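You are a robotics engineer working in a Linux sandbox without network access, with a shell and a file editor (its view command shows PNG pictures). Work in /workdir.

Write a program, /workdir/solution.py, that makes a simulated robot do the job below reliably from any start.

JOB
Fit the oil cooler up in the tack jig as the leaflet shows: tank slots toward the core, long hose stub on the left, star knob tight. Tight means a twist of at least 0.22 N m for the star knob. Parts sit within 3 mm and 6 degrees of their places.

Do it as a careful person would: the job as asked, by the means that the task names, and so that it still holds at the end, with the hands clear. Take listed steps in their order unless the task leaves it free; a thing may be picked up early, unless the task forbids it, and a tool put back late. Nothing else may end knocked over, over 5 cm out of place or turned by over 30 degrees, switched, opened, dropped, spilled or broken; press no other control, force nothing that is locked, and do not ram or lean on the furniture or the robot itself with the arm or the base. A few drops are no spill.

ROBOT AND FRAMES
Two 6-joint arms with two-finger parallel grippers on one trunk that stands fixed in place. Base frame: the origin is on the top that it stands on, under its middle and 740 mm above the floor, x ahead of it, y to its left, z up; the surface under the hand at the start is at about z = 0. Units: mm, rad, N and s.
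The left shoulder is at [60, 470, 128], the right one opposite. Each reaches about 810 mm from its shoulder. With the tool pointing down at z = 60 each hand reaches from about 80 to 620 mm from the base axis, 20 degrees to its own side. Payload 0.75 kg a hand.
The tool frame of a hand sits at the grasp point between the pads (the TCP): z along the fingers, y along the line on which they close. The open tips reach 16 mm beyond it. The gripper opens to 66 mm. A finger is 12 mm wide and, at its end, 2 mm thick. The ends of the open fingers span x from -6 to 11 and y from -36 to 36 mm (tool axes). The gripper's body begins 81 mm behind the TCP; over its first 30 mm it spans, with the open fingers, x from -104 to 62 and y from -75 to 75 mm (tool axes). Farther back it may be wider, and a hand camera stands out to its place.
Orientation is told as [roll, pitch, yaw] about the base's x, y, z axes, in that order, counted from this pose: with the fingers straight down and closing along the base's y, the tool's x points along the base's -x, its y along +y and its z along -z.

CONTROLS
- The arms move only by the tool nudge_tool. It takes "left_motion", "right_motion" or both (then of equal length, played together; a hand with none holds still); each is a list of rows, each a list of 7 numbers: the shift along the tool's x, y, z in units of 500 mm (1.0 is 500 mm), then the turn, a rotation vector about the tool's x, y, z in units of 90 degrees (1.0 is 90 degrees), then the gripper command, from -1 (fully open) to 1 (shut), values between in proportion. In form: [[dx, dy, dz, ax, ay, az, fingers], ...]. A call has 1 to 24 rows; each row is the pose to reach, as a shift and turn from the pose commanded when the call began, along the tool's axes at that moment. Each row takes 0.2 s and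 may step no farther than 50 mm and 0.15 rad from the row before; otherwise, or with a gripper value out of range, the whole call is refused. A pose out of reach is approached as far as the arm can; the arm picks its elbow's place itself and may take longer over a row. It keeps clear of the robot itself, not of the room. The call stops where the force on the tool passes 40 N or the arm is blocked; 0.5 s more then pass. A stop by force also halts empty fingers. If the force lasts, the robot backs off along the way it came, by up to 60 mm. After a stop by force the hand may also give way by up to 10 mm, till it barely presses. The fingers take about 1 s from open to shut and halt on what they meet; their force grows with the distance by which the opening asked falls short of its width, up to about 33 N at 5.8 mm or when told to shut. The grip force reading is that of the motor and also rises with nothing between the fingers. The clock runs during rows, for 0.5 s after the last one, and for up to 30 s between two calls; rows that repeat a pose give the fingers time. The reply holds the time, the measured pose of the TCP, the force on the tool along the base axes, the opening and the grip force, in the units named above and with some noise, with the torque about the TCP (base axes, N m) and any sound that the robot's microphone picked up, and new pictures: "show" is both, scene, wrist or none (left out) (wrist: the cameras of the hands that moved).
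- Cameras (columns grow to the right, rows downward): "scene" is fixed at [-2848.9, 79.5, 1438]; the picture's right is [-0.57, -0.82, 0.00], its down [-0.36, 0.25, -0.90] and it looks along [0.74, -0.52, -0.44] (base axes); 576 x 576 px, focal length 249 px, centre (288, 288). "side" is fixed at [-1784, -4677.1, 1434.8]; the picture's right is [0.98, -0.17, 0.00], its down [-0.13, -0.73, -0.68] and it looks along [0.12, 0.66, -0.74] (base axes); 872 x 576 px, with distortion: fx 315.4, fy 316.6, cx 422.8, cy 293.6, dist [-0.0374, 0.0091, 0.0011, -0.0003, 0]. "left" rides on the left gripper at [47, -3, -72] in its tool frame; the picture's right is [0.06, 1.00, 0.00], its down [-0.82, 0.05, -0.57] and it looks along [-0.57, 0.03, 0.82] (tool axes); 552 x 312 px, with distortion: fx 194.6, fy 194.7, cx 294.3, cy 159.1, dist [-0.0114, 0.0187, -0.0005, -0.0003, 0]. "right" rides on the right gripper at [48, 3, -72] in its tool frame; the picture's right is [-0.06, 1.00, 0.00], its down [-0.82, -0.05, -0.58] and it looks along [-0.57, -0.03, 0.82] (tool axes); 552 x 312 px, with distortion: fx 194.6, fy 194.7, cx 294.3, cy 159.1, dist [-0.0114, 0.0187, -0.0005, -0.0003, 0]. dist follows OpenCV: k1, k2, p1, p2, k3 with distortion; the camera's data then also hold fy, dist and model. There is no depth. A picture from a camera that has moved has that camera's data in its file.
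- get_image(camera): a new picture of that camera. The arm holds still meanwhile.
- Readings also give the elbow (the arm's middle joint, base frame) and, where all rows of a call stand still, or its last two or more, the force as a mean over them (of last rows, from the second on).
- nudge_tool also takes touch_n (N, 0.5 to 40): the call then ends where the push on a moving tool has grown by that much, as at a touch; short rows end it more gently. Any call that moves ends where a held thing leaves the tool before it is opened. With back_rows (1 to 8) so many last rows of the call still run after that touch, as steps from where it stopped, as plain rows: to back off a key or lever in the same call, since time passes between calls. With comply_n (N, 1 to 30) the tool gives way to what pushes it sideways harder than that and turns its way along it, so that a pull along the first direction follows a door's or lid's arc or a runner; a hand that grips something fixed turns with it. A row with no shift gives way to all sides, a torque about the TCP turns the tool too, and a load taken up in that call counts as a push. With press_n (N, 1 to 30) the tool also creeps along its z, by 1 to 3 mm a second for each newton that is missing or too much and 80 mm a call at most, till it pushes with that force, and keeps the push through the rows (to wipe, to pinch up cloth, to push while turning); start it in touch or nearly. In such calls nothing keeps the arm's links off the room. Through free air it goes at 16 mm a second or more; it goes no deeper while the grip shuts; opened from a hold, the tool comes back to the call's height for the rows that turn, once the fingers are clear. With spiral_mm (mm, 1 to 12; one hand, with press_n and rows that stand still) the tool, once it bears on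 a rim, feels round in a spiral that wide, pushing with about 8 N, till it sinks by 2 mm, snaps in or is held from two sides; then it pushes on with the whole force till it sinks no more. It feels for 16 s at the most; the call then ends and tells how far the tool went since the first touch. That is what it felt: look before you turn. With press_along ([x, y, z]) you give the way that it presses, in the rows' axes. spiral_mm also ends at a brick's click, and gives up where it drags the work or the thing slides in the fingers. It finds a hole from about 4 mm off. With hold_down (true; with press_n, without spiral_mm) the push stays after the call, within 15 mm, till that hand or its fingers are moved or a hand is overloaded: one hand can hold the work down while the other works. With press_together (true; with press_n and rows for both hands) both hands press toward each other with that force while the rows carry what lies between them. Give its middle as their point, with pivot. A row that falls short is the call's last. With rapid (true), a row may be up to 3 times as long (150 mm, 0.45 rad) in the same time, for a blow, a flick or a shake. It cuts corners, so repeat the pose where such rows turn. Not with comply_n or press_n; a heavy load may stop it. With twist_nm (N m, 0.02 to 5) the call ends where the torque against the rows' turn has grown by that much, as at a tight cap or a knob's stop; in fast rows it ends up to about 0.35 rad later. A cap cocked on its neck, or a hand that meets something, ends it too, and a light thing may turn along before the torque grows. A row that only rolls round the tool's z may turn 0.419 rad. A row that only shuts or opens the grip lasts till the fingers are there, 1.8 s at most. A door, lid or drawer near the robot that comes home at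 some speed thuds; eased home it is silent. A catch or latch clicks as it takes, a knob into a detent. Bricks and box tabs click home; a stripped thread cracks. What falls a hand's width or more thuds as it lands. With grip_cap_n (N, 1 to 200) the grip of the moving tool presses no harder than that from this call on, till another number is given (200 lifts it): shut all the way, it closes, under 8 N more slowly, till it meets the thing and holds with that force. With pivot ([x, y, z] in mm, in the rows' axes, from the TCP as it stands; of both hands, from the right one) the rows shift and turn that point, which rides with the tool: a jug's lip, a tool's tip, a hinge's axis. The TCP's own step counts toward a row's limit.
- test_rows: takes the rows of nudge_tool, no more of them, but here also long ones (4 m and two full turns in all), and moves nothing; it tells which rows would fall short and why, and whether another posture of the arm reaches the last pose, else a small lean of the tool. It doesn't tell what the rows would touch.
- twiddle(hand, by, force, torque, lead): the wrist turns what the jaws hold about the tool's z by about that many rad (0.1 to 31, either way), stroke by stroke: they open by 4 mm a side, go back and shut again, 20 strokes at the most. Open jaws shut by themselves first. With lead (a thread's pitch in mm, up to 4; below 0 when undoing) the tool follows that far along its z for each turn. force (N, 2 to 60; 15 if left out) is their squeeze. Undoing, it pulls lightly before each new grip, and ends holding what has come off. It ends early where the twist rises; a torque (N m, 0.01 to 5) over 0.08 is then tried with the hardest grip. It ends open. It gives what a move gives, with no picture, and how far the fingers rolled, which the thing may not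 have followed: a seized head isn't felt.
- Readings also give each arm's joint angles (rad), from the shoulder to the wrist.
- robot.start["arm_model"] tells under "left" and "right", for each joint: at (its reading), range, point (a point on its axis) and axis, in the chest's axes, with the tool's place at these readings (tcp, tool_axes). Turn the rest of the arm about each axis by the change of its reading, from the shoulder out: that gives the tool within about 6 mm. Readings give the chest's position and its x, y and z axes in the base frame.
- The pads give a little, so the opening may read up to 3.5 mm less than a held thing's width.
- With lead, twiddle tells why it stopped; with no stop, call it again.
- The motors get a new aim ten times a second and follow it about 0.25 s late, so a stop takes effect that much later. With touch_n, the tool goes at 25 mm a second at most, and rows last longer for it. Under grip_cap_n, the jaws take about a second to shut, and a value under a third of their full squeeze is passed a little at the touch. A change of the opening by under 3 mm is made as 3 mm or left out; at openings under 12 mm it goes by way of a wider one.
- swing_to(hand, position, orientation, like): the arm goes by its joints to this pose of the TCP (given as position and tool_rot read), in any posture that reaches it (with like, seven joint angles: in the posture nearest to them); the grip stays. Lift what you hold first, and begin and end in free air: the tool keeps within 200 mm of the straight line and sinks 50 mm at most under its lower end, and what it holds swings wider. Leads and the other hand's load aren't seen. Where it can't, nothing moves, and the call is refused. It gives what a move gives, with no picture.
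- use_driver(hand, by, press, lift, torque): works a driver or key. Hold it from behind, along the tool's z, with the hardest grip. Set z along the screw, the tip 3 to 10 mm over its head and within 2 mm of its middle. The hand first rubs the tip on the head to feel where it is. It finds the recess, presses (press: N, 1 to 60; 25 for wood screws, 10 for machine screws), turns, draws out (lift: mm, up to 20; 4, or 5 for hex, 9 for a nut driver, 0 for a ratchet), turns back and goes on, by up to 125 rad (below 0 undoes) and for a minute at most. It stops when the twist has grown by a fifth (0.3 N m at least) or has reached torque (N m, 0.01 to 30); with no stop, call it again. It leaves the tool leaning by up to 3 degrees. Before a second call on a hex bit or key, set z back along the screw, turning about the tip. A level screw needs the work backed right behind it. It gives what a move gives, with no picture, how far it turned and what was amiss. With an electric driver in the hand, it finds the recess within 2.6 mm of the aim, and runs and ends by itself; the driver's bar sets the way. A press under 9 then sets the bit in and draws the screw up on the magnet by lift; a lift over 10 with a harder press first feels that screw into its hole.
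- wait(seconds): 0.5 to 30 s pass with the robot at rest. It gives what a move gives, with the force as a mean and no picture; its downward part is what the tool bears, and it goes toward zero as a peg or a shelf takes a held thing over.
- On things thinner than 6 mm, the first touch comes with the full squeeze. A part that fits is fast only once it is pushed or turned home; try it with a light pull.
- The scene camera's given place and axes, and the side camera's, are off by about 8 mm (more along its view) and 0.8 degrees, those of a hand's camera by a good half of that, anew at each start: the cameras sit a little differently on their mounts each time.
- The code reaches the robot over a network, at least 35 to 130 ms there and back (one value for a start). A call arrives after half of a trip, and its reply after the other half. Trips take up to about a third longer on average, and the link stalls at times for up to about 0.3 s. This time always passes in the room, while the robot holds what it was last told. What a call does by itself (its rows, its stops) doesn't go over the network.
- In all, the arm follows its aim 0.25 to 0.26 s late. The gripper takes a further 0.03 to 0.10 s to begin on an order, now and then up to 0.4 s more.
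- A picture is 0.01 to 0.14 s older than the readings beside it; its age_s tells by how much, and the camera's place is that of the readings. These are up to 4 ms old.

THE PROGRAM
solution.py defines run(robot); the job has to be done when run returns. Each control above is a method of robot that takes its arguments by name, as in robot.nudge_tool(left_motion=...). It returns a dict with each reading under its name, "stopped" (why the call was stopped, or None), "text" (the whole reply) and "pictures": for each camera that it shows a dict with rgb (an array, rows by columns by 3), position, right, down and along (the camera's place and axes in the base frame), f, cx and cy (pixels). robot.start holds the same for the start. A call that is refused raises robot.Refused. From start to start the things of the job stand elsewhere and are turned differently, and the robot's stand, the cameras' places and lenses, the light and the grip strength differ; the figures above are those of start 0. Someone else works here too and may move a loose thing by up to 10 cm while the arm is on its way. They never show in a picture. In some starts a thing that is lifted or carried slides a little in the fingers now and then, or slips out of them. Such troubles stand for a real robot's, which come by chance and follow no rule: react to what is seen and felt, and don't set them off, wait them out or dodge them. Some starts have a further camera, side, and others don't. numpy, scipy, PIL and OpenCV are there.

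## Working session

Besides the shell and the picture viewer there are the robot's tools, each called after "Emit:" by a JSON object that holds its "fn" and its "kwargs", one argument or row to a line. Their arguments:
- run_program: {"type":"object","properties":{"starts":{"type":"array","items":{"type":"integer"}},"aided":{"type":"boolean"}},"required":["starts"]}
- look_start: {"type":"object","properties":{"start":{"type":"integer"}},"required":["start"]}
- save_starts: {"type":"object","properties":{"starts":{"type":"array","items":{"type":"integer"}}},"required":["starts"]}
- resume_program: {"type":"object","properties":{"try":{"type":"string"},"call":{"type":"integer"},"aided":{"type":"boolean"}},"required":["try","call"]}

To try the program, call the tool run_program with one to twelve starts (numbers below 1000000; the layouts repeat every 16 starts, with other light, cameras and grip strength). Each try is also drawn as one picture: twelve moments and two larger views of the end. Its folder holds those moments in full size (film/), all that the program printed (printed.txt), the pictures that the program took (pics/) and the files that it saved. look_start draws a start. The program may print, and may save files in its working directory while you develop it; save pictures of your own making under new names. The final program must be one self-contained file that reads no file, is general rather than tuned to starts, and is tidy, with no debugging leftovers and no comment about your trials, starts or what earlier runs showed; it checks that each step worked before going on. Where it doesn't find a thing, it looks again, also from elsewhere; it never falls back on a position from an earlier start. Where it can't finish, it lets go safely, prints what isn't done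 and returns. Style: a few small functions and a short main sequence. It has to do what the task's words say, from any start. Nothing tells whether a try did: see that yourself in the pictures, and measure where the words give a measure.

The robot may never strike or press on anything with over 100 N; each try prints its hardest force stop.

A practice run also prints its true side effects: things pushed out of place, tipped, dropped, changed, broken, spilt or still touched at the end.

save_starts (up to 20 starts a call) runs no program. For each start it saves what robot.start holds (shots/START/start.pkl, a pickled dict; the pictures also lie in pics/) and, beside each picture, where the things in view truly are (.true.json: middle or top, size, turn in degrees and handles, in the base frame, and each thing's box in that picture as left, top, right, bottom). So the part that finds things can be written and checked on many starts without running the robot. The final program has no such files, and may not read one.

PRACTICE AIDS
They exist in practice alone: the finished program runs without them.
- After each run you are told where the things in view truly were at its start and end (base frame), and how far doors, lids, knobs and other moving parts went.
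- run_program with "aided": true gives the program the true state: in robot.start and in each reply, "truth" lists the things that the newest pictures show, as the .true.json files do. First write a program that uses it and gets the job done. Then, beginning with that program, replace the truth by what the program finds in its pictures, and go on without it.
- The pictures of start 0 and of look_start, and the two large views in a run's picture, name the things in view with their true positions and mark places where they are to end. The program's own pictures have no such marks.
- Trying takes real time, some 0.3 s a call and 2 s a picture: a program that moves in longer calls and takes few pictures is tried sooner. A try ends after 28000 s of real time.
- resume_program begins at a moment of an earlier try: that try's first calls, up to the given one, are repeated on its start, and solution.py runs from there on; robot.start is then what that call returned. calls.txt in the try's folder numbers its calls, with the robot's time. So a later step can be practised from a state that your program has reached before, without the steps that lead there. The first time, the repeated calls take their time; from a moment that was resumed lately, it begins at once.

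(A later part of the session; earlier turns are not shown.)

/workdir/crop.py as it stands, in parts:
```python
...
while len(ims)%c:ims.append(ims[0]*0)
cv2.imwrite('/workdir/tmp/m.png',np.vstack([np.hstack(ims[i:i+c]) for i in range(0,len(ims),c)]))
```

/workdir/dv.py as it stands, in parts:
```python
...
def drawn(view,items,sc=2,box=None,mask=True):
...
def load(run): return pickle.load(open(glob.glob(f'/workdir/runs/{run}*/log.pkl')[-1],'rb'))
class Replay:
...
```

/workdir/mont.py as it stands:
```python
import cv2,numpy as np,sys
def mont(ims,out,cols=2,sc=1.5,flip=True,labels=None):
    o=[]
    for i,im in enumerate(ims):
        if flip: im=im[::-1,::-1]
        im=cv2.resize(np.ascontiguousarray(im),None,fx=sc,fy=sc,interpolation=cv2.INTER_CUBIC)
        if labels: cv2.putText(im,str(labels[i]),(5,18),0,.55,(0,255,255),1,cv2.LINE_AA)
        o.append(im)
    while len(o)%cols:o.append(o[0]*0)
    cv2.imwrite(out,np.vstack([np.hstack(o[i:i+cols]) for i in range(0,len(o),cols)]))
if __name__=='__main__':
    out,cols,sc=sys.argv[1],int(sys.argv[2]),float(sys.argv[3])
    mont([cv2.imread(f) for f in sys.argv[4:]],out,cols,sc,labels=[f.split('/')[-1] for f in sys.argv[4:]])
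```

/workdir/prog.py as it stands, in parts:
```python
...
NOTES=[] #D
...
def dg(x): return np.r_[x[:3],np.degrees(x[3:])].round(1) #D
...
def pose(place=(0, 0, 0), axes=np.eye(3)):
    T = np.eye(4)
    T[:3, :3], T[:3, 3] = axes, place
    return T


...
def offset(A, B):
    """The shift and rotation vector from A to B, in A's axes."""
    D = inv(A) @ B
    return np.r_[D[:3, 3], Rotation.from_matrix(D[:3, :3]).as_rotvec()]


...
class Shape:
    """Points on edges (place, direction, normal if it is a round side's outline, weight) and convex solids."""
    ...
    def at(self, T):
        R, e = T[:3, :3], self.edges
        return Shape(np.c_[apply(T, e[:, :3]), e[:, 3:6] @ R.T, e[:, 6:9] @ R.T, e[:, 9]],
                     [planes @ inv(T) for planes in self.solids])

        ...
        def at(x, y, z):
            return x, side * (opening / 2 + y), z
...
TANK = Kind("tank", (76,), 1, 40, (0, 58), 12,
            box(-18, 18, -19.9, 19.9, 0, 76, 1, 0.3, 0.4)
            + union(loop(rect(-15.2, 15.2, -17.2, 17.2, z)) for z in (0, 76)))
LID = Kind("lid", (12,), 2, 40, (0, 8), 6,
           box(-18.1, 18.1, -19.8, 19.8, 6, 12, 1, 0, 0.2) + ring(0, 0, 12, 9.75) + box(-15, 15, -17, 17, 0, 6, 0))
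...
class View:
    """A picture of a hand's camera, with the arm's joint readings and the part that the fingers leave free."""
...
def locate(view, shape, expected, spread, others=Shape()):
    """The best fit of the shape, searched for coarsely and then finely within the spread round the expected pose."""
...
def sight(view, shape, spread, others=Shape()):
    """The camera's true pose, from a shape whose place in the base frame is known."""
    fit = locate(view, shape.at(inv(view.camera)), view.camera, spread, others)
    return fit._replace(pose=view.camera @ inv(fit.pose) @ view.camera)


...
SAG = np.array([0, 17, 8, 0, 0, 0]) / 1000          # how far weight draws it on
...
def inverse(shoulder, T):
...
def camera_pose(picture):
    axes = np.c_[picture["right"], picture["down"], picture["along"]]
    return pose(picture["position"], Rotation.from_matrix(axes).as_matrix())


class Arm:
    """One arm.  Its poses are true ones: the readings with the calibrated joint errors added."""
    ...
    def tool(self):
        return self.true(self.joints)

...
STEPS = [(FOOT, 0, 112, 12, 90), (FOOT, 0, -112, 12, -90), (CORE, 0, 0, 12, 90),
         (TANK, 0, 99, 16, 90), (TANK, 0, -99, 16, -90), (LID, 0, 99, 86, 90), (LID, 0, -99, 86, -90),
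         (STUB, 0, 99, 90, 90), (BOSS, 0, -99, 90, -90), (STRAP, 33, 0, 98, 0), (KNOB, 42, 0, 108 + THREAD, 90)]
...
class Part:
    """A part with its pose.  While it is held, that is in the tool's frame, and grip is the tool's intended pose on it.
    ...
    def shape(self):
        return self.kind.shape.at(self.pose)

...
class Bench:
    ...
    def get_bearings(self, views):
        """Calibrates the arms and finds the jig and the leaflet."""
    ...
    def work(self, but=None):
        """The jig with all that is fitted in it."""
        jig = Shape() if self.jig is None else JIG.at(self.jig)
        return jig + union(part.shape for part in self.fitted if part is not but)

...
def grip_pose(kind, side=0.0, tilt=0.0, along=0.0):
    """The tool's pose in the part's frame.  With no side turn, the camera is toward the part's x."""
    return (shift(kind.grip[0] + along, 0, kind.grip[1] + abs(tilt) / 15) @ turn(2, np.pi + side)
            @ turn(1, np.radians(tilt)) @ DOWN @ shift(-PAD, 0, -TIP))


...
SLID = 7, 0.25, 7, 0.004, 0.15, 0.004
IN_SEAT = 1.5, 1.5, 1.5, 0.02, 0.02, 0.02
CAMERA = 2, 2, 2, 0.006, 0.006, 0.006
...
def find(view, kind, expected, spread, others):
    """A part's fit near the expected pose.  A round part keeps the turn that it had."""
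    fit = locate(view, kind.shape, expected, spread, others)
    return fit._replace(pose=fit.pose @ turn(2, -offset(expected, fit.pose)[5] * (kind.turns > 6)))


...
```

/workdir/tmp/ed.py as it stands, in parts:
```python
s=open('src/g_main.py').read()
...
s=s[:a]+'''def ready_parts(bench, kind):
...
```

```bash
cd /workdir && python3 - <<'EOF'
import glob,json,os,numpy as np
for r in ('032_start103','032_start108','032_start100'):
    out=[]
    for f in sorted(glob.glob(f'runs/{r}/pics/*.json')):
        n=os.path.basename(f)[:-5]
        if n[:3]=='000': continue
        p=json.load(open(f));x=np.array(p['position']).round().astype(int)
        if x[2]<290: out.append('%s:%d,%d,%d'%(n.replace('_left','L').replace('_right','R'),*x))
    print(r,' '.join(o for o in out if 170<int(o[:3])<(330 if r!='032_start100' else 480)))
EOF
grep -n "core" runs/033_start106/notes.txt | head -20 | cut -c1-200; cat slips.py
```

```text
032_start103 172R:490,-233,183 178R:250,-108,198 181R:249,-93,180 183R:249,-93,180 186R:249,-91,163 190R:249,-93,199 195L:167,-28,116 197L:168,-26,116 199L:169,-30,123 207L:244,192,201 208L:244,192,200 210L:244,191,186 212L:246,192,186 214L:246,192,185 218L:246,193,177 221L:245,190,200 222L:245,190,200 224L:245,191,184 226L:244,191,186 228L:246,192,185 232L:246,192,178 235L:244,191,200 236L:244,191,200 238L:245,191,186 241L:246,191,178 245L:112,170,110 292L:114,164,119 298L:246,187,207 299L:246,187,207 301L:245,188,191 304L:246,188,179 309L:246,188,204 312L:514,40,124 314L:514,38,128 320L:240,-82,219 321L:240,-82,218 324L:243,-83,207 326L:242,-83,207 329L:243,-84,195
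032_start108 172R:249,-92,179 175R:251,-93,180 177R:250,-92,179 180R:249,-92,162 184R:249,-92,197 188L:340,307,119 195L:244,195,208 196L:244,195,208 198L:242,195,192 200L:244,200,191 202L:243,199,191 204L:242,198,191 206L:243,199,190 210L:245,198,182 213L:244,198,204 214L:244,198,204 216L:242,199,189 218L:243,201,188 220L:243,200,189 223L:243,200,187 225L:243,201,188 228L:245,200,178 231L:245,200,200 232L:245,200,200 234L:242,200,186 237L:242,201,185 239L:244,202,186 242L:245,200,176 245L:113,179,111 292L:116,172,119 299L:244,193,206 300L:244,193,206 302L:243,195,192 304L:243,196,190 307L:243,196,178 312L:242,198,203 315R:344,-144,119 321R:249,-95,209 322R:248,-95,209 325R:248,-95,195 327R:250,-96,195
032_start100 174L:241,58,177 178L:240,59,206 181R:302,-303,201 185L:246,487,204 188L:200,346,184 196L:246,201,192 198L:246,188,181 200L:244,185,182 204L:245,187,164 208L:244,188,204 211R:358,-287,182 219R:244,-104,194 221R:247,-89,180 223R:245,-90,180 225R:245,-90,180 229R:246,-89,163 233R:245,-91,198 236L:447,162,116 244L:246,189,206 245L:246,189,206 247L:246,189,192 250L:246,190,179 255L:244,189,204 258R:333,-191,118 260R:331,-193,118 310R:299,-114,132 312R:298,-116,132 314R:297,-118,128 321R:388,-146,130 330R:348,-144,118 332R:347,-146,114 339R:248,-90,209 340R:248,-90,208 343R:245,-92,191 346R:245,-92,179 350R:244,-92,201 353L:139,236,151 359L:246,187,234 361L:246,187,234 363L:244,188,217 365L:246,189,218 368L:247,188,205 372L:246,189,240 375R:419,-270,128 377R:419,-273,132 425R:412,-248,130 427R:410,-251,129 436R:246,-89,217 437R:246,-89,217 439R:246,-77,204 441R:246,-60,201 444R:246,-62,198 447R:245,-60,214 448R:245,-60,214 450R:246,-53,199 452R:247,-54,199 455R:245,-64,200 457R:246,-56,194 459R:246,-54,195 462R:246,-54,193 465R:244,-51,208 466R:244,-51,208 468R:247,-50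,194 470R:246,-37,201 472R:248,-40,201 474R:245,-40,203 476R:246,-41,204
12:#38 found core 0.75 [460. 246.]
28:#77 found core 0.73 [460. 246.]
78:#134 PLAN core left 21.88 tilt 0 [198.55  98.06  12.  ]
80:#137 spot core left q 0.78 137 moved [-0.9 -1.1  2.6 -0.1  0.2  0.2] at [460.5  247.84   2.6 ] ('small core', [458.0, 251.0, 43.0], 17.0)
82:#139 spot core left q 0.79 135 moved [ 0.4  0.1  0.1 -0.   0.2 -0. ] at [460.11 247.67   2.68] ('small core', [458.0, 251.0, 43.0], 17.0)
87:#144 TROUBLE the core has left the hand
96:#183 found core 0.53 [438. 314.]
98:#183 PLAN core left 22.37 tilt 0 [198.7  98.6  12. ]
100:#185 spot core left q 0.66 131 moved [ 4.6  4.6  1.8 -0.1  0.   0.1] at [435.6  308.24   1.81] ('small core', [457.0, 308.0, 20.0], 18.0)
102:#187 spot core left q 0.81 121 moved [14.1  1.   0.2 -0.   0.  -0.1] at [422.41 303.11   2.04] ('small core', [457.0, 308.0, 20.0], 18.0)
103:#187 TROUBLE the core is not where it was seen
111:#224 found core 0.52 [438. 306.]
114:#224 PLAN core left 22.00 tilt 0 [198.73  98.17  12.  ]
116:#226 spot core left q 0.71 127 moved [ 5.4 16.3  1.6 -0.3 -0.  11.2] at [433.95 289.21   1.58] ('small core', [457.0, 308.0, 20.0], 18.0)
117:#226 TROUBLE the core is not where it was seen
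125:#263 found core 0.54 [434. 302.]
128:#263 PLAN core left 23.87 tilt 0 [198.65  98.04  12.  ]
130:#266 spot core left q 0.48 132 moved [ 3.8 -1.4  1.4 -0.  -0.1  0.1] at [437.16 301.43   1.39] ('small core', [457.0, 308.0, 20.0], 18.0)
132:#268 spot core left q 0.46 135 moved [ 1.6 -0.5  0.6 -0.  -0.1  0.1] at [438.84 301.42   1.97] ('small core', [457.0, 308.0, 20.0], 18.0)
136:#272 TROUBLE the fingers did not close round the core
from dv import *
for run in sorted(sum([glob.glob('/workdir/runs/%s*'%a) for a in sys.argv[1:]],[])):
    log=load(run.split('/')[-1])
    for i,(n,k,o) in enumerate(log):
        if o.get('stopped') and 'left the tool' in o['stopped']:
            side='left' if 'left_motion' in k else 'right';p=np.array(o[side+'_position']);p0=np.array(log[i-1][2][side+'_position'])
            t0=min(log[i-1][2]['truth'],key=lambda t:norm(np.array(t['centre'][:2])-p0[:2])+100*(t['name']=='tack jig'))
            after=[t for l in log[i:i+40] for t in (l[2].get('truth') or []) if t['name']==t0['name']]
            t1=min(after,key=lambda t:norm(np.array(t['centre'][:2])-p[:2])) if after else None
            print(run[-12:],i,o['stopped'][:18],'of',len(k[side+'_motion']),'dt %.1f'%(o['t']-log[i-1][2]['t']),'from',p0,'to',p,t0['name'],t0['centre'],t0['yaw'],'->',t1 and (t1['centre'],t1['yaw'],t1['tilt']),[l for l in o['text'].split('\n') if 'sound' in l or 'thud' in l])
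```

```bash
cd /workdir && cat > cr2.py <<'EOF'
import sys,cv2,glob,numpy as np
# cr2.py run x0 x1 y0 y1 scale n... crops from the pics folder
run=glob.glob('/workdir/runs/%s*'%sys.argv[1])[0];x0,x1,y0,y1=map(int,sys.argv[2:6]);sc=float(sys.argv[6]);ims=[]
for n in sys.argv[7:]:
    im=cv2.imread(glob.glob('%s/pics/%03d_*.png'%(run,int(n)))[0])[y0:y1,x0:x1]
    im=cv2.resize((255*(im/max(np.percentile(im,99),1)).clip(0,1)**.8).astype(np.uint8),None,fx=sc,fy=sc,interpolation=cv2.INTER_CUBIC)
    cv2.putText(im,n,(5,20),0,0.7,(0,255,255),2);ims.append(im)
c=max(1,1500//ims[0].shape[1]);c=min(c,len(ims))
while len(ims)%c:ims.append(ims[0]*0)
cv2.imwrite('/workdir/tmp/m.png',np.vstack([np.hstack(ims[i:i+c]) for i in range(0,len(ims),c)]))
EOF
python3 cr2.py 032_start103 214 374 60 240 2.3 199 214 218 228 232 241 301 304; cp tmp/m.png tmp/m1.png;  python3 cr2.py 032_start108 214 374 60 240 2.3 188 206 210 225 228 242 304 307; python3 slips.py 022 023 029 033 | cut -c1-260
```

```text
/022_start19 316 stopped in row 8 ( of 24 dt 2.6 from [423.1  51.3  21.3] to [413.   62.2 164.4] hold-down strap [423.0, 53.0, 5.0] 0.0 -> ([350.0, 61.0, 11.0], 0.0, 30) []
/022_start25 48 stopped in row 6 ( of 24 dt 2.0 from [350.1 203.7  26.4] to [347.3 204.4 124.6] foot plate [367.0, 209.0, 8.0] 16.0 -> ([365.0, 189.0, 8.0], 53.0, 0) []
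/022_start25 257 stopped in row 4 ( of 24 dt 2.2 from [ 164.9 -309.5   24.3] to [ 163.9 -311.5  119.8] tank lid [161.0, -308.0, 6.0] 10.0 -> ([158.0, -299.0, 6.0], 11.0, 0) []
/023_start33 89 stopped in row 6 ( of 24 dt 2.6 from [498.9 357.1  88. ] to [498.9 356.8 228.9] small core [474.0, 344.0, 43.0] -153.0 -> ([478.0, 348.0, 43.0], -153.0, 0) []
/023_start33 136 stopped in row 5 ( of 24 dt 2.3 from [454.1 338.   87.5] to [452.8 338.5 190.8] small core [478.0, 349.0, 43.0] -153.0 -> ([472.0, 350.0, 43.0], -151.0, 0) []
/023_start33 184 stopped in row 6 ( of 24 dt 2.6 from [496.3 365.7  88. ] to [496.1 365.6 234.1] small core [471.0, 351.0, 43.0] -151.0 -> ([479.0, 355.0, 43.0], -148.0, 0) []
/023_start37 368 stopped in row 5 ( of 24 dt 2.3 from [426.3  47.7  16.8] to [423.6  50.4 110.6] hold-down strap [424.0, 49.0, 5.0] 45.0 -> ([421.0, 52.0, 5.0], 39.0, 0) []
/023_start39 68 stopped in row 5 ( of 24 dt 2.1 from [428.3 -53.1  26.9] to [427.9 -54.9 122. ] foot plate [426.0, -38.0, 8.0] 100.0 -> ([423.0, -44.0, 8.0], 96.0, 0) []
/023_start39 203 stopped in row 5 ( of 21 dt 2.3 from [155.8 -75.9  28.8] to [155.6 -74.3 135.1] tank lid [163.0, -64.0, 7.0] -108.0 -> ([176.0, -63.0, 6.0], -144.0, 0) []
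/023_start39 342 stopped in row 6 ( of 24 dt 2.7 from [423.2 100.8  18.6] to [422.9 102.6 145.4] hold-down strap [423.0, 105.0, 5.0] 134.0 -> ([385.0, 161.0, 5.0], -59.0, 180) []
/029_start55 155 stopped in row 6 ( of 22 dt 2.1 from [ 484.1 -185.1   74.7] to [ 477.2 -180.2  166.4] slotted tank [485.0, -190.0, 38.0] -81.0 -> ([426.0, -198.0, 20.0], -82.0, 90) []
033_start106 144 stopped in row 7 ( of 24 dt 2.4 from [483.7 261.6  89. ] to [483.7 261.1 245.5] small core [457.0, 252.0, 43.0] 17.0 -> ([457.0, 308.0, 20.0], 18.0, 90) []
```

View /workdir/tmp/m1.png

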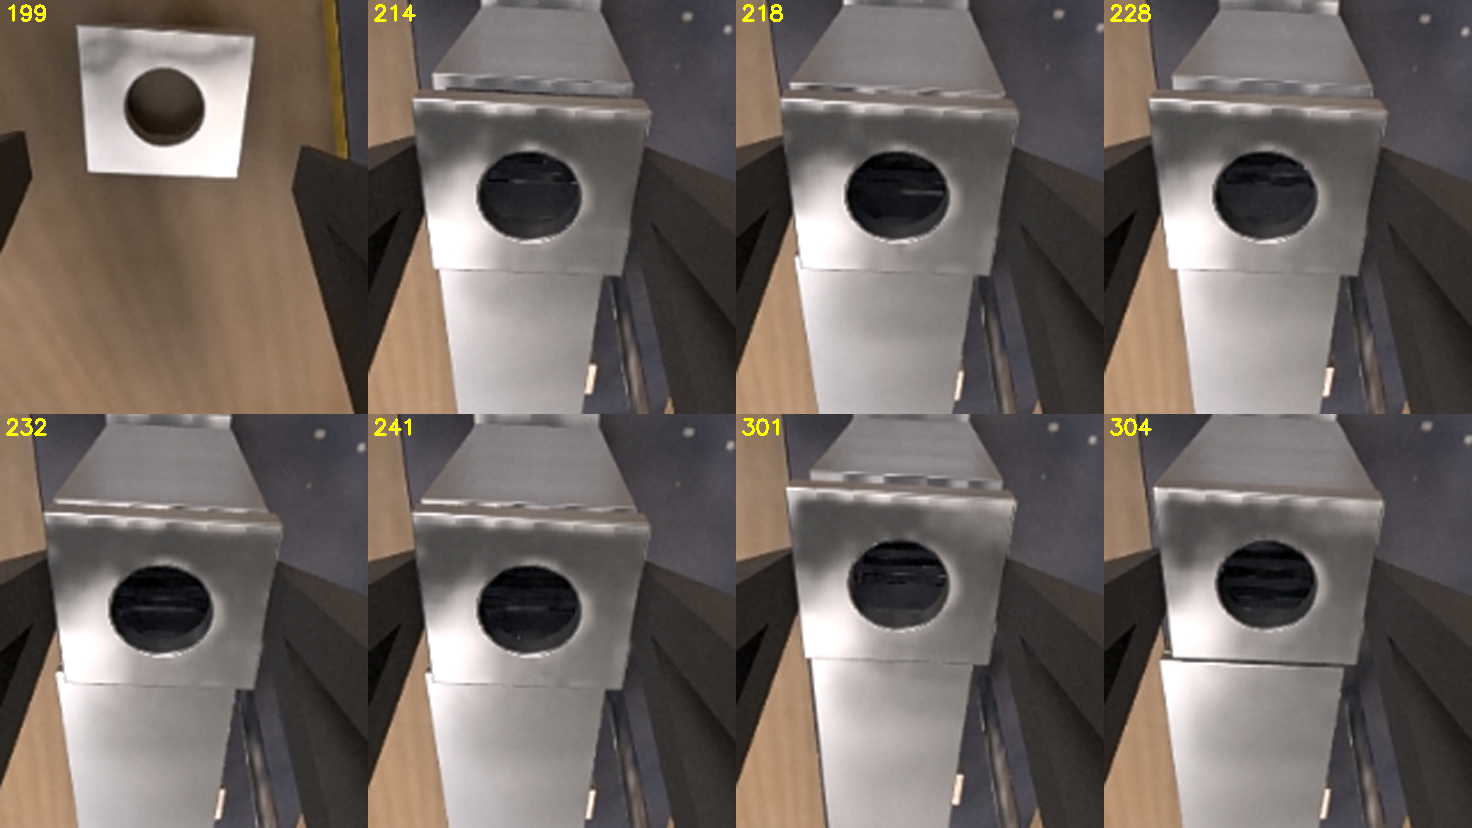

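View /workdir/tmp/m.png

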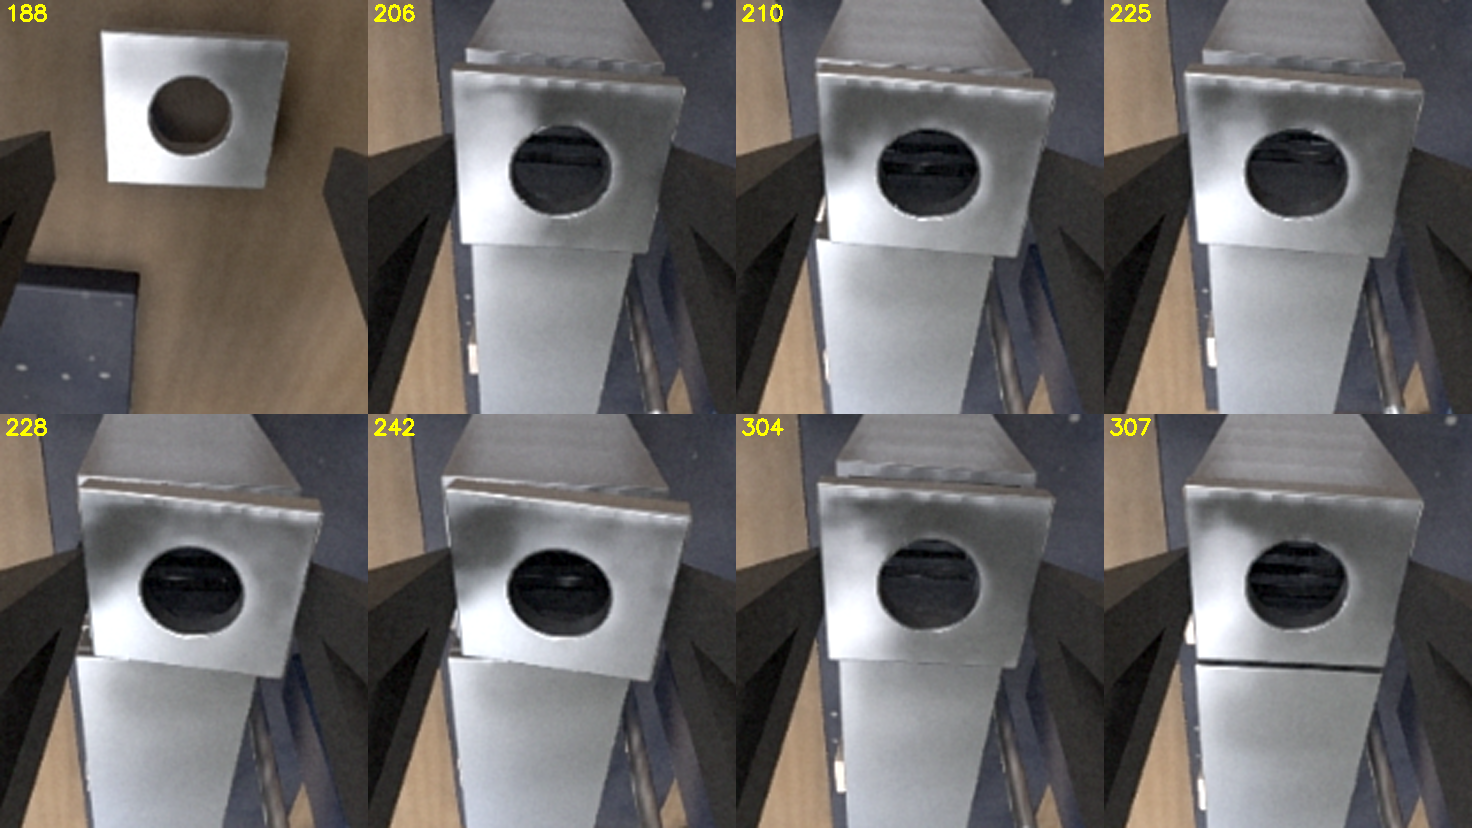

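```bash
cd /workdir && export OMP_NUM_THREADS=1 OPENBLAS_NUM_THREADS=1 && cat runs/032_start103/pics/214_left.json | head -c 900; echo; cat > pv.py <<'EOF'
# views and a calibrated bench from the pics folder of an unaided run
from dv import *
import os
class FakeArm(Arm):
    def __init__(s,side,p):
        s.side=side;s.sign=1 if side=='left' else -1;s.shoulder=np.array([60.,470*s.sign,128]);s.errors=np.zeros(6);s.load=None;s.tried=[];s.trim=-SAG;s.grip=66
        s.mount=s.given_mount=p
def pic(f):
    p=json.load(open(f[:-4]+'.json'));p['rgb']=cv2.imread(f)[...,::-1];return p
class Pics:
    def __init__(s,run):
        s.dir=glob.glob('/workdir/runs/%s*'%run)[0];s.files={int(os.path.basename(f)[:3]):f for f in glob.glob(s.dir+'/pics/*.png') if os.path.basename(f)[:3]!='000'}
        s.b=b=Bench.__new__(Bench);b.jig,b.leaflet,b.loose,b.fitted,b.sightings,b.mounts=None,Shape(),[],[],[],{}
        ref=Replay('033_start103');b.arms=[FakeArm(side,Arm(ref,side).given_mount) for side in('left','right')]
        s.nums=sorted(s.files);s.views=[s.view(n,66) for n in s.nums[:18]]
        b.get_bearings(s.views)
    def view(s,n,opening):
        f=s.files[n];arm=s.b.arms['right' in os.path.basename(f)];p=pic(f)
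        arm.joints=inverse(arm.shoulder,camera_pose(p)@inv(arm.given_mount));arm.opening=opening
        return View(arm,p)
EOF
cat > t19.py <<'EOF'
from pv import *
P=Pics(sys.argv[1]);b=P.b;print(NOTES[-1][:300]);
for k in range(5): b.fitted.append(Part(STEPS[k][0],b.seat()))
seat=b.seat();ims=[]
for n in map(int,sys.argv[2:]):
    v=P.view(n,38.9);arm=v.arm
    cands=[]
    for tilt in (0,-12,12):
        grip=grip_pose(LID,0,tilt);shape=LID.shape.at(inv(grip));f=locate(v,shape,arm.tool,SLID);cands.append((f.quality,tilt,grip,shape,f))
    q,tilt,grip,shape,f=min(cands,key=lambda c:norm(offset(arm.tool,c[4].pose)[3:])) 
    g=locate(v,shape,f.pose,(3,3,3,.05,.08,.05));lid=g.pose@inv(grip)
    sc=sight(v,b.work(),CAMERA,LID.shape.at(lid));v.camera=sc.pose;tool=sc.pose@inv(arm.mount)
    t=find(v,TANK,b.fitted[3].pose,IN_SEAT,b.work(b.fitted[3])+LID.shape.at(tool@inv(arm.tool)@lid))
    print(n,tilt,'held q%.2f'%f.quality,dg(offset(arm.tool,f.pose)),'free q%.2f'%g.quality,dg(offset(arm.tool,g.pose)),'scene q%.2f'%sc.quality,dg(offset(arm.tool,tool)),'lid-seat',dg(offset(seat,tool@inv(arm.tool)@lid)),'tank q%.2f'%t.quality,dg(offset(b.fitted[3].pose,t.pose)))
    ims.append(drawn(v,[(LID.shape,tool@inv(arm.tool)@lid),(b.work(),np.eye(4),LID.shape.at(tool@inv(arm.tool)@lid))],3,(214,374,40,240),False))
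cv2.imwrite('tmp/m.png',np.hstack(ims[:3]))
EOF
python3 t19.py 032_start108 206 225 228 195 198 200 202 204 210 213 216 239 242 299 304 307;  python3 t19.py 032_start103 214 218 301 207 210 212  221 228 232 238 298 304
```

```text
{"position": [246.3, 192.5, 184.9], "right": [0.9995, -0.0127, 0.0283], "down": [-0.0272, -0.7969, 0.6034], "along": [0.0148, -0.6039, -0.7969], "f": 194.6, "cx": 294.3, "cy": 159.1, "fy": 194.7, "dist": [-0.0114, 0.0187, -0.0005, -0.0003, 0], "model": "radial", "age_s": 0.038}
cal [251.82  52.64] 0.24 [1.9 0.4 1.8 0.5 1.2 0.6 1.1 0.8 0.6 1.1 1.1 1.2 0.8 0.7 0.6 0.5 1.  0.7 0.4] [array([  1.,  -7.,  11.,  19., -20.,  69.]), array([-14.,  -6.,   7.,  62., -34.,   0.])] [-0.15 -0.14  0.07 -1.63  2.08  0.35] [-0.55  0.08 -0.08  0.7   5.56  0.41]
206 0 held q0.56 [-0.8  0.1  0.4 -0.1  0.9  0.1] free q0.60 [-0.8  0.   0.3 -0.3  1.1  0.6] scene q0.63 [-2.  -0.3  0.2 -0.1  0.   0. ] lid-seat [ 0.3  0.4 10.8 -0.   0.3 -0.3] tank q0.59 [ 0.3  0.   0.3 -0.2 -0.2 -0.3]
225 0 held q0.47 [-1.   0.2 -1.3 -0.1  2.8  0.1] free q0.62 [-1.  -0.6 -1.3 -3.3  3.2  0.1] scene q0.61 [-2.4 -0.4  0.2 -0.1  0.  -0. ] lid-seat [ 0.9 -0.1 11.4 -3.1 -0.2 -0.1] tank q0.59 [ 0.3 -0.2  0.4 -0.2 -0.1 -0.4]
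228 0 held q0.37 [-1.3  0.3 -2.5 -0.1  4.2  0. ] free q0.65 [-1.3 -1.4 -2.4 -6.5  4.5  0.2] scene q0.56 [-1.5 -0.3  0.3 -0.1 -0.2  0. ] lid-seat [-0.2 -4.8  3.1 -7.4 -1.   0.5] tank q0.63 [ 0.2 -0.6  0.3  1.1 -0.2 -0.3]
195 0 held q0.59 [-0.6  0.1  0.4 -0.  -1.   0.1] free q0.62 [-0.6 -0.1  0.5 -0.7 -0.8  0.3] scene q0.62 [-2.2 -0.2  0.  -0.   0.1  0. ] lid-seat [-1.  -1.7 26.4 -0.9  0.2  0.5] tank q0.61 [ 0.2  0.   0.2 -0.2 -0.1 -0.1]
198 0 held q0.55 [-1.   0.1  0.3 -0.   1.8  0.1] free q0.60 [-0.9 -0.1  0.3 -0.8  1.4  0.5] scene q0.65 [-2.2 -0.4 -0.1 -0.1  0.1  0. ] lid-seat [ 0.2  0.9 11.1 -0.9 -2.3 -0.4] tank q0.55 [ 0.3  0.1  0.3 -0.2 -0.2 -0.1]
200 0 held q0.57 [-0.9  0.1  0.5 -0.   1.2  0.1] free q0.62 [-0.9  0.1  0.3 -0.   1.4  0.8] scene q0.62 [-2.4 -0.1 -0.1 -0.1  0.   0. ] lid-seat [ 1.5 -0.2 11.1  0.1 -0.3 -0.9] tank q0.62 [ 0.2  0.   0.1 -0.3 -0.1 -0.1]
202 0 held q0.56 [-0.9  0.1  0.4 -0.1  1.2  0.1] free q0.59 [-0.8 -0.   0.2 -0.5  1.3  0.5] scene q0.63 [-2.3 -0.2  0.1 -0.1  0.   0. ] lid-seat [ 0.6 -0.6 11.5 -0.8  0.1 -0.2] tank q0.50 [ 0.2  0.1 -0.3 -0.3  0.   0. ]
204 0 held q0.55 [-0.9  0.1  0.4 -0.   1.2  0.1] free q0.60 [-0.9  0.1  0.3  0.   1.4  0.8] scene q0.63 [-2.3 -0.3 -0.1 -0.1  0.1  0. ] lid-seat [-0.5  1.1 11.2  0.1 -0.2 -0.7] tank q0.61 [ 0.2  0.1 -0.2 -0.2 -0.1 -0.1]
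210 0 held q0.44 [-1.2  0.1 -0.8 -0.1  2.6  0.1] free q0.68 [-1.1 -0.7 -1.1 -3.3  3.5  0.3] scene q0.54 [-1.7 -0.3  0.5 -0.1 -0.2 -0. ] lid-seat [-0.  -4.1  4.  -4.2 -1.4 -0.1] tank q0.64 [ 0.2 -0.3  0.4  1.1 -0.3 -0.3]
213 0 held q0.45 [-0.9  0.2 -1.2 -0.1  1.2  0. ] free q0.60 [-0.9 -0.6 -1.1 -3.2  1.4 -0.2] scene q0.65 [-2.3 -0.2 -0.1 -0.1  0.1 -0. ] lid-seat [-1.4 -1.4 26.4 -3.5  0.6  0.2] tank q0.71 [ 0.1 -0.3 -0.  -0.3 -0.1 -0.2]
216 0 held q0.47 [-1.   0.2 -1.2 -0.1  2.6  0.1] free q0.63 [-1.  -0.6 -1.2 -3.1  3.1  0.2] scene q0.61 [-2.4 -0.3 -0.1 -0.1  0.1 -0. ] lid-seat [-0.4  1.1 11.7 -2.9 -1.2 -0.3] tank q0.67 [ 0.2 -0.2  0.1 -0.2 -0.1 -0.2]
239 0 held q0.35 [-1.4  0.3 -2.5 -0.1  3.8  0. ] free q0.66 [-1.3 -1.5 -2.5 -6.8  4.4  0.2] scene q0.60 [-1.9 -0.5 -0.  -0.1  0.  -0. ] lid-seat [ 0.3 -1.  11.5 -6.6 -0.4 -0.2] tank q0.56 [ 0.2 -0.4  0.1 -0.3 -0.  -0.1]
242 0 held q0.31 [-1.3  0.2 -3.  -0.1  4.4  0. ] free q0.65 [-1.5 -1.8 -3.  -8.   5.2  0.1] scene q0.55 [-1.3 -0.2  0.2 -0.1 -0.1  0. ] lid-seat [-0.5 -4.2  2.8 -8.7 -0.8  0.3] tank q0.65 [ 0.4 -0.8  0.2 -0.  -0.3 -0.2]
299 0 held q0.60 [-0.1  0.1 -0.7 -0.  -0.8 -0. ] free q0.62 [-0.1 -0.1 -0.7 -0.8 -0.8 -0.2] scene q0.64 [-1.7 -0.6 -0.1 -0.1  0.   0. ] lid-seat [-2.5 -0.5 26.4 -0.7  0.7 -0. ] tank q0.61 [ 0.1 -0.5  0.  -0.3 -0.1  0.2]
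304 0 held q0.58 [-0.2  0.1 -0.8 -0.   1.   0. ] free q0.59 [-0.2 -0.1 -0.7 -0.7  0.9  0.2] scene q0.61 [-1.7 -0.4  0.  -0.1  0.   0. ] lid-seat [-0.1  0.4 11.1 -0.8 -0.2  0.1] tank q0.53 [ 0.2 -0.5  0.1 -0.2 -0.1 -0.1]
307 0 held q0.64 [-0.5  0.1 -0.7 -0.   1.3  0. ] free q0.65 [-0.5 -0.1 -0.7 -0.6  1.3 -0.2] scene q0.62 [-1.6 -0.3  0.2 -0.1 -0.1  0. ] lid-seat [-0.6 -0.2 -0.6 -0.8 -0.2  0.4] tank q0.64 [ 0.1 -0.7 -0.2 -0.1 -0.1  0.2]
cal [243.65  51.51] 0.42 [1.6 0.2 2.2 0.7 1.4 0.8 1.7 0.9 0.4 1.4 1.2 0.9 1.3 0.8 0.9 1.2 0.5 1.1 0.8] [array([ 15.,  -4.,  13., -20.,  27., -52.]), array([ 8.,  3.,  7., -3., -5., 86.])] [ 0.08 -0.03  0.04 -0.04 -0.81 -0.2 ] [-0.46  0.29 -0.11  3.74  4.95  0.3 ]
214 0 held q0.57 [-2.8  0.  -6.5 -0.   0.7 -0. ] free q0.60 [-2.7 -0.1 -6.6 -0.7  0.7 -0.5] scene q0.56 [-1.5  0.7  0.3 -0.   0.2 -0.1] lid-seat [ 0.1 -1.9 11.2 -0.3 -0.2  0.3] tank q0.63 [-0.2 -1.2 -0.3  0.2  0.   0.1]
218 0 held q0.60 [-2.8  0.  -6.6 -0.   0.9 -0. ] free q0.63 [-2.7 -0.1 -6.6 -0.7  1.  -0.3] scene q0.51 [-1.4  0.7 -0.  -0.   0.2 -0.1] lid-seat [-0.4 -2.3  4.6 -0.7  0.2  0.1] tank q0.60 [ 0.  -1.3  0.4  0.2 -0.4  0. ]
301 0 held q0.54 [-0.2  0.  -1.4 -0.   1.4  0. ] free q0.55 [-0.2 -0.1 -1.4 -0.6  1.1  0.1] scene q0.46 [-0.8  0.8  0.7  0.3 -0.1  0. ] lid-seat [ 0.9 -1.4 10.7  0.  -1.6 -0.1] tank q0.61 [-0.5 -1.2 -0.1  0.5  0.2  0.1]
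207 0 held q0.61 [-2.8 -0.  -6.3 -0.  -1.  -0. ] free q0.61 [-2.8 -0.1 -6.3 -0.5 -1.  -0.2] scene q0.54 [-1.5  0.7  0.2  0.   0.2 -0. ] lid-seat [-0.4 -0.5 25.8 -0.9  0.8 -0.2] tank q0.65 [-0.2 -1.1  0.1  0.3  0.1 -0.1]
210 0 held q0.58 [-2.8  0.  -6.4 -0.   0.3 -0. ] free q0.60 [-2.7 -0.1 -6.5 -0.6  0.5 -0.3] scene q0.51 [-1.3  0.9  0.5  0.1  0.2 -0. ] lid-seat [ 0.5 -0.3 11.2  0.  -1.1  0.5] tank q0.56 [-0.1 -1.1  0.   0.4 -0.1  0.2]
212 0 held q0.57 [-2.8  0.  -6.5 -0.   0.7 -0. ] free q0.60 [-2.7 -0.1 -6.6 -0.7  0.7 -0.4] scene q0.54 [-1.5  0.9  0.   0.1  0.2  0. ] lid-seat [ 0.7 -1.9 12.  -0.5 -0.5  0.1] tank q0.49 [-0.1 -1.2 -0.1  0.4  0.1  0.1]
221 0 held q0.57 [-2.7 -0.  -6.2 -0.  -1.1 -0. ] free q0.60 [-2.7 -0.3 -6.4 -1.2 -0.8 -0.6] scene q0.53 [-1.1  0.6  0.2  0.   0.1 -0.1] lid-seat [-2.5 -1.4 26.4 -1.   1.6  0.8] tank q0.69 [-0.1 -1.2 -0.   0.3 -0.  -0. ]
228 0 held q0.55 [-2.7  0.  -6.5 -0.  -0.  -0. ] free q0.58 [-2.6 -0.2 -6.6 -0.9 -0.  -0.6] scene q0.52 [-1.3  0.6  0.3  0.1  0.1 -0. ] lid-seat [ 0.4 -1.4 11.2 -0.3  0.3  0.3] tank q0.64 [-0.1 -1.3  0.3  0.3 -0.1 -0.3]
232 0 held q0.58 [-2.8 -0.  -6.5 -0.   0.9 -0. ] free q0.62 [-2.7 -0.2 -6.7 -1.1  1.1 -0.4] scene q0.48 [-0.9  1.1  0.7  0.2 -0.  -0.1] lid-seat [ 0.4 -2.8  4.1 -0.9 -0.3  0.5] tank q0.65 [-0.3 -1.2 -0.3  0.4  0.  -0.1]
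238 0 held q0.58 [-2.9  0.  -6.3 -0.   0.3  0. ] free q0.59 [-2.8 -0.1 -6.4 -0.7  0.6 -0.2] scene q0.52 [-0.8  0.9  1.1  0.3 -0.1 -0. ] lid-seat [ 0.6 -1.4 10.   0.1 -1.   0.3] tank q0.61 [-0.4 -1.1 -0.2  0.4  0.2 -0. ]
298 0 held q0.59 [-0.1  0.1 -1.4 -0.  -0.2  0. ] free q0.60 [-0.1  0.1 -1.4 -0.  -0.1  0.1] scene q0.51 [-0.8  0.7  0.3  0.1  0.1  0. ] lid-seat [-0.9 -3.  27.1 -0.1 -0.3 -0.4] tank q0.70 [-0.1 -1.4 -0.2  0.4  0.   0.4]
304 0 held q0.65 [-0.3  0.  -1.2 -0.   0.9  0. ] free q0.60 [ 0.1 -0.  -1.5 -0.2 -2.2 -0.1] scene q0.53 [-1.3  0.5 -0.  -0.   0.4 -0.1] lid-seat [-1.6 -2.3 -0.  -0.   2.   0.3] tank q0.47 [ 0.2 -1.2  1.  -0.1 -0.3  0.1]
```

```bash
cd /workdir && python3 cr2.py 032_start100 214 374 40 220 2.3 260 310 314 332 346 350 377 427
```

```text
(no output)
```

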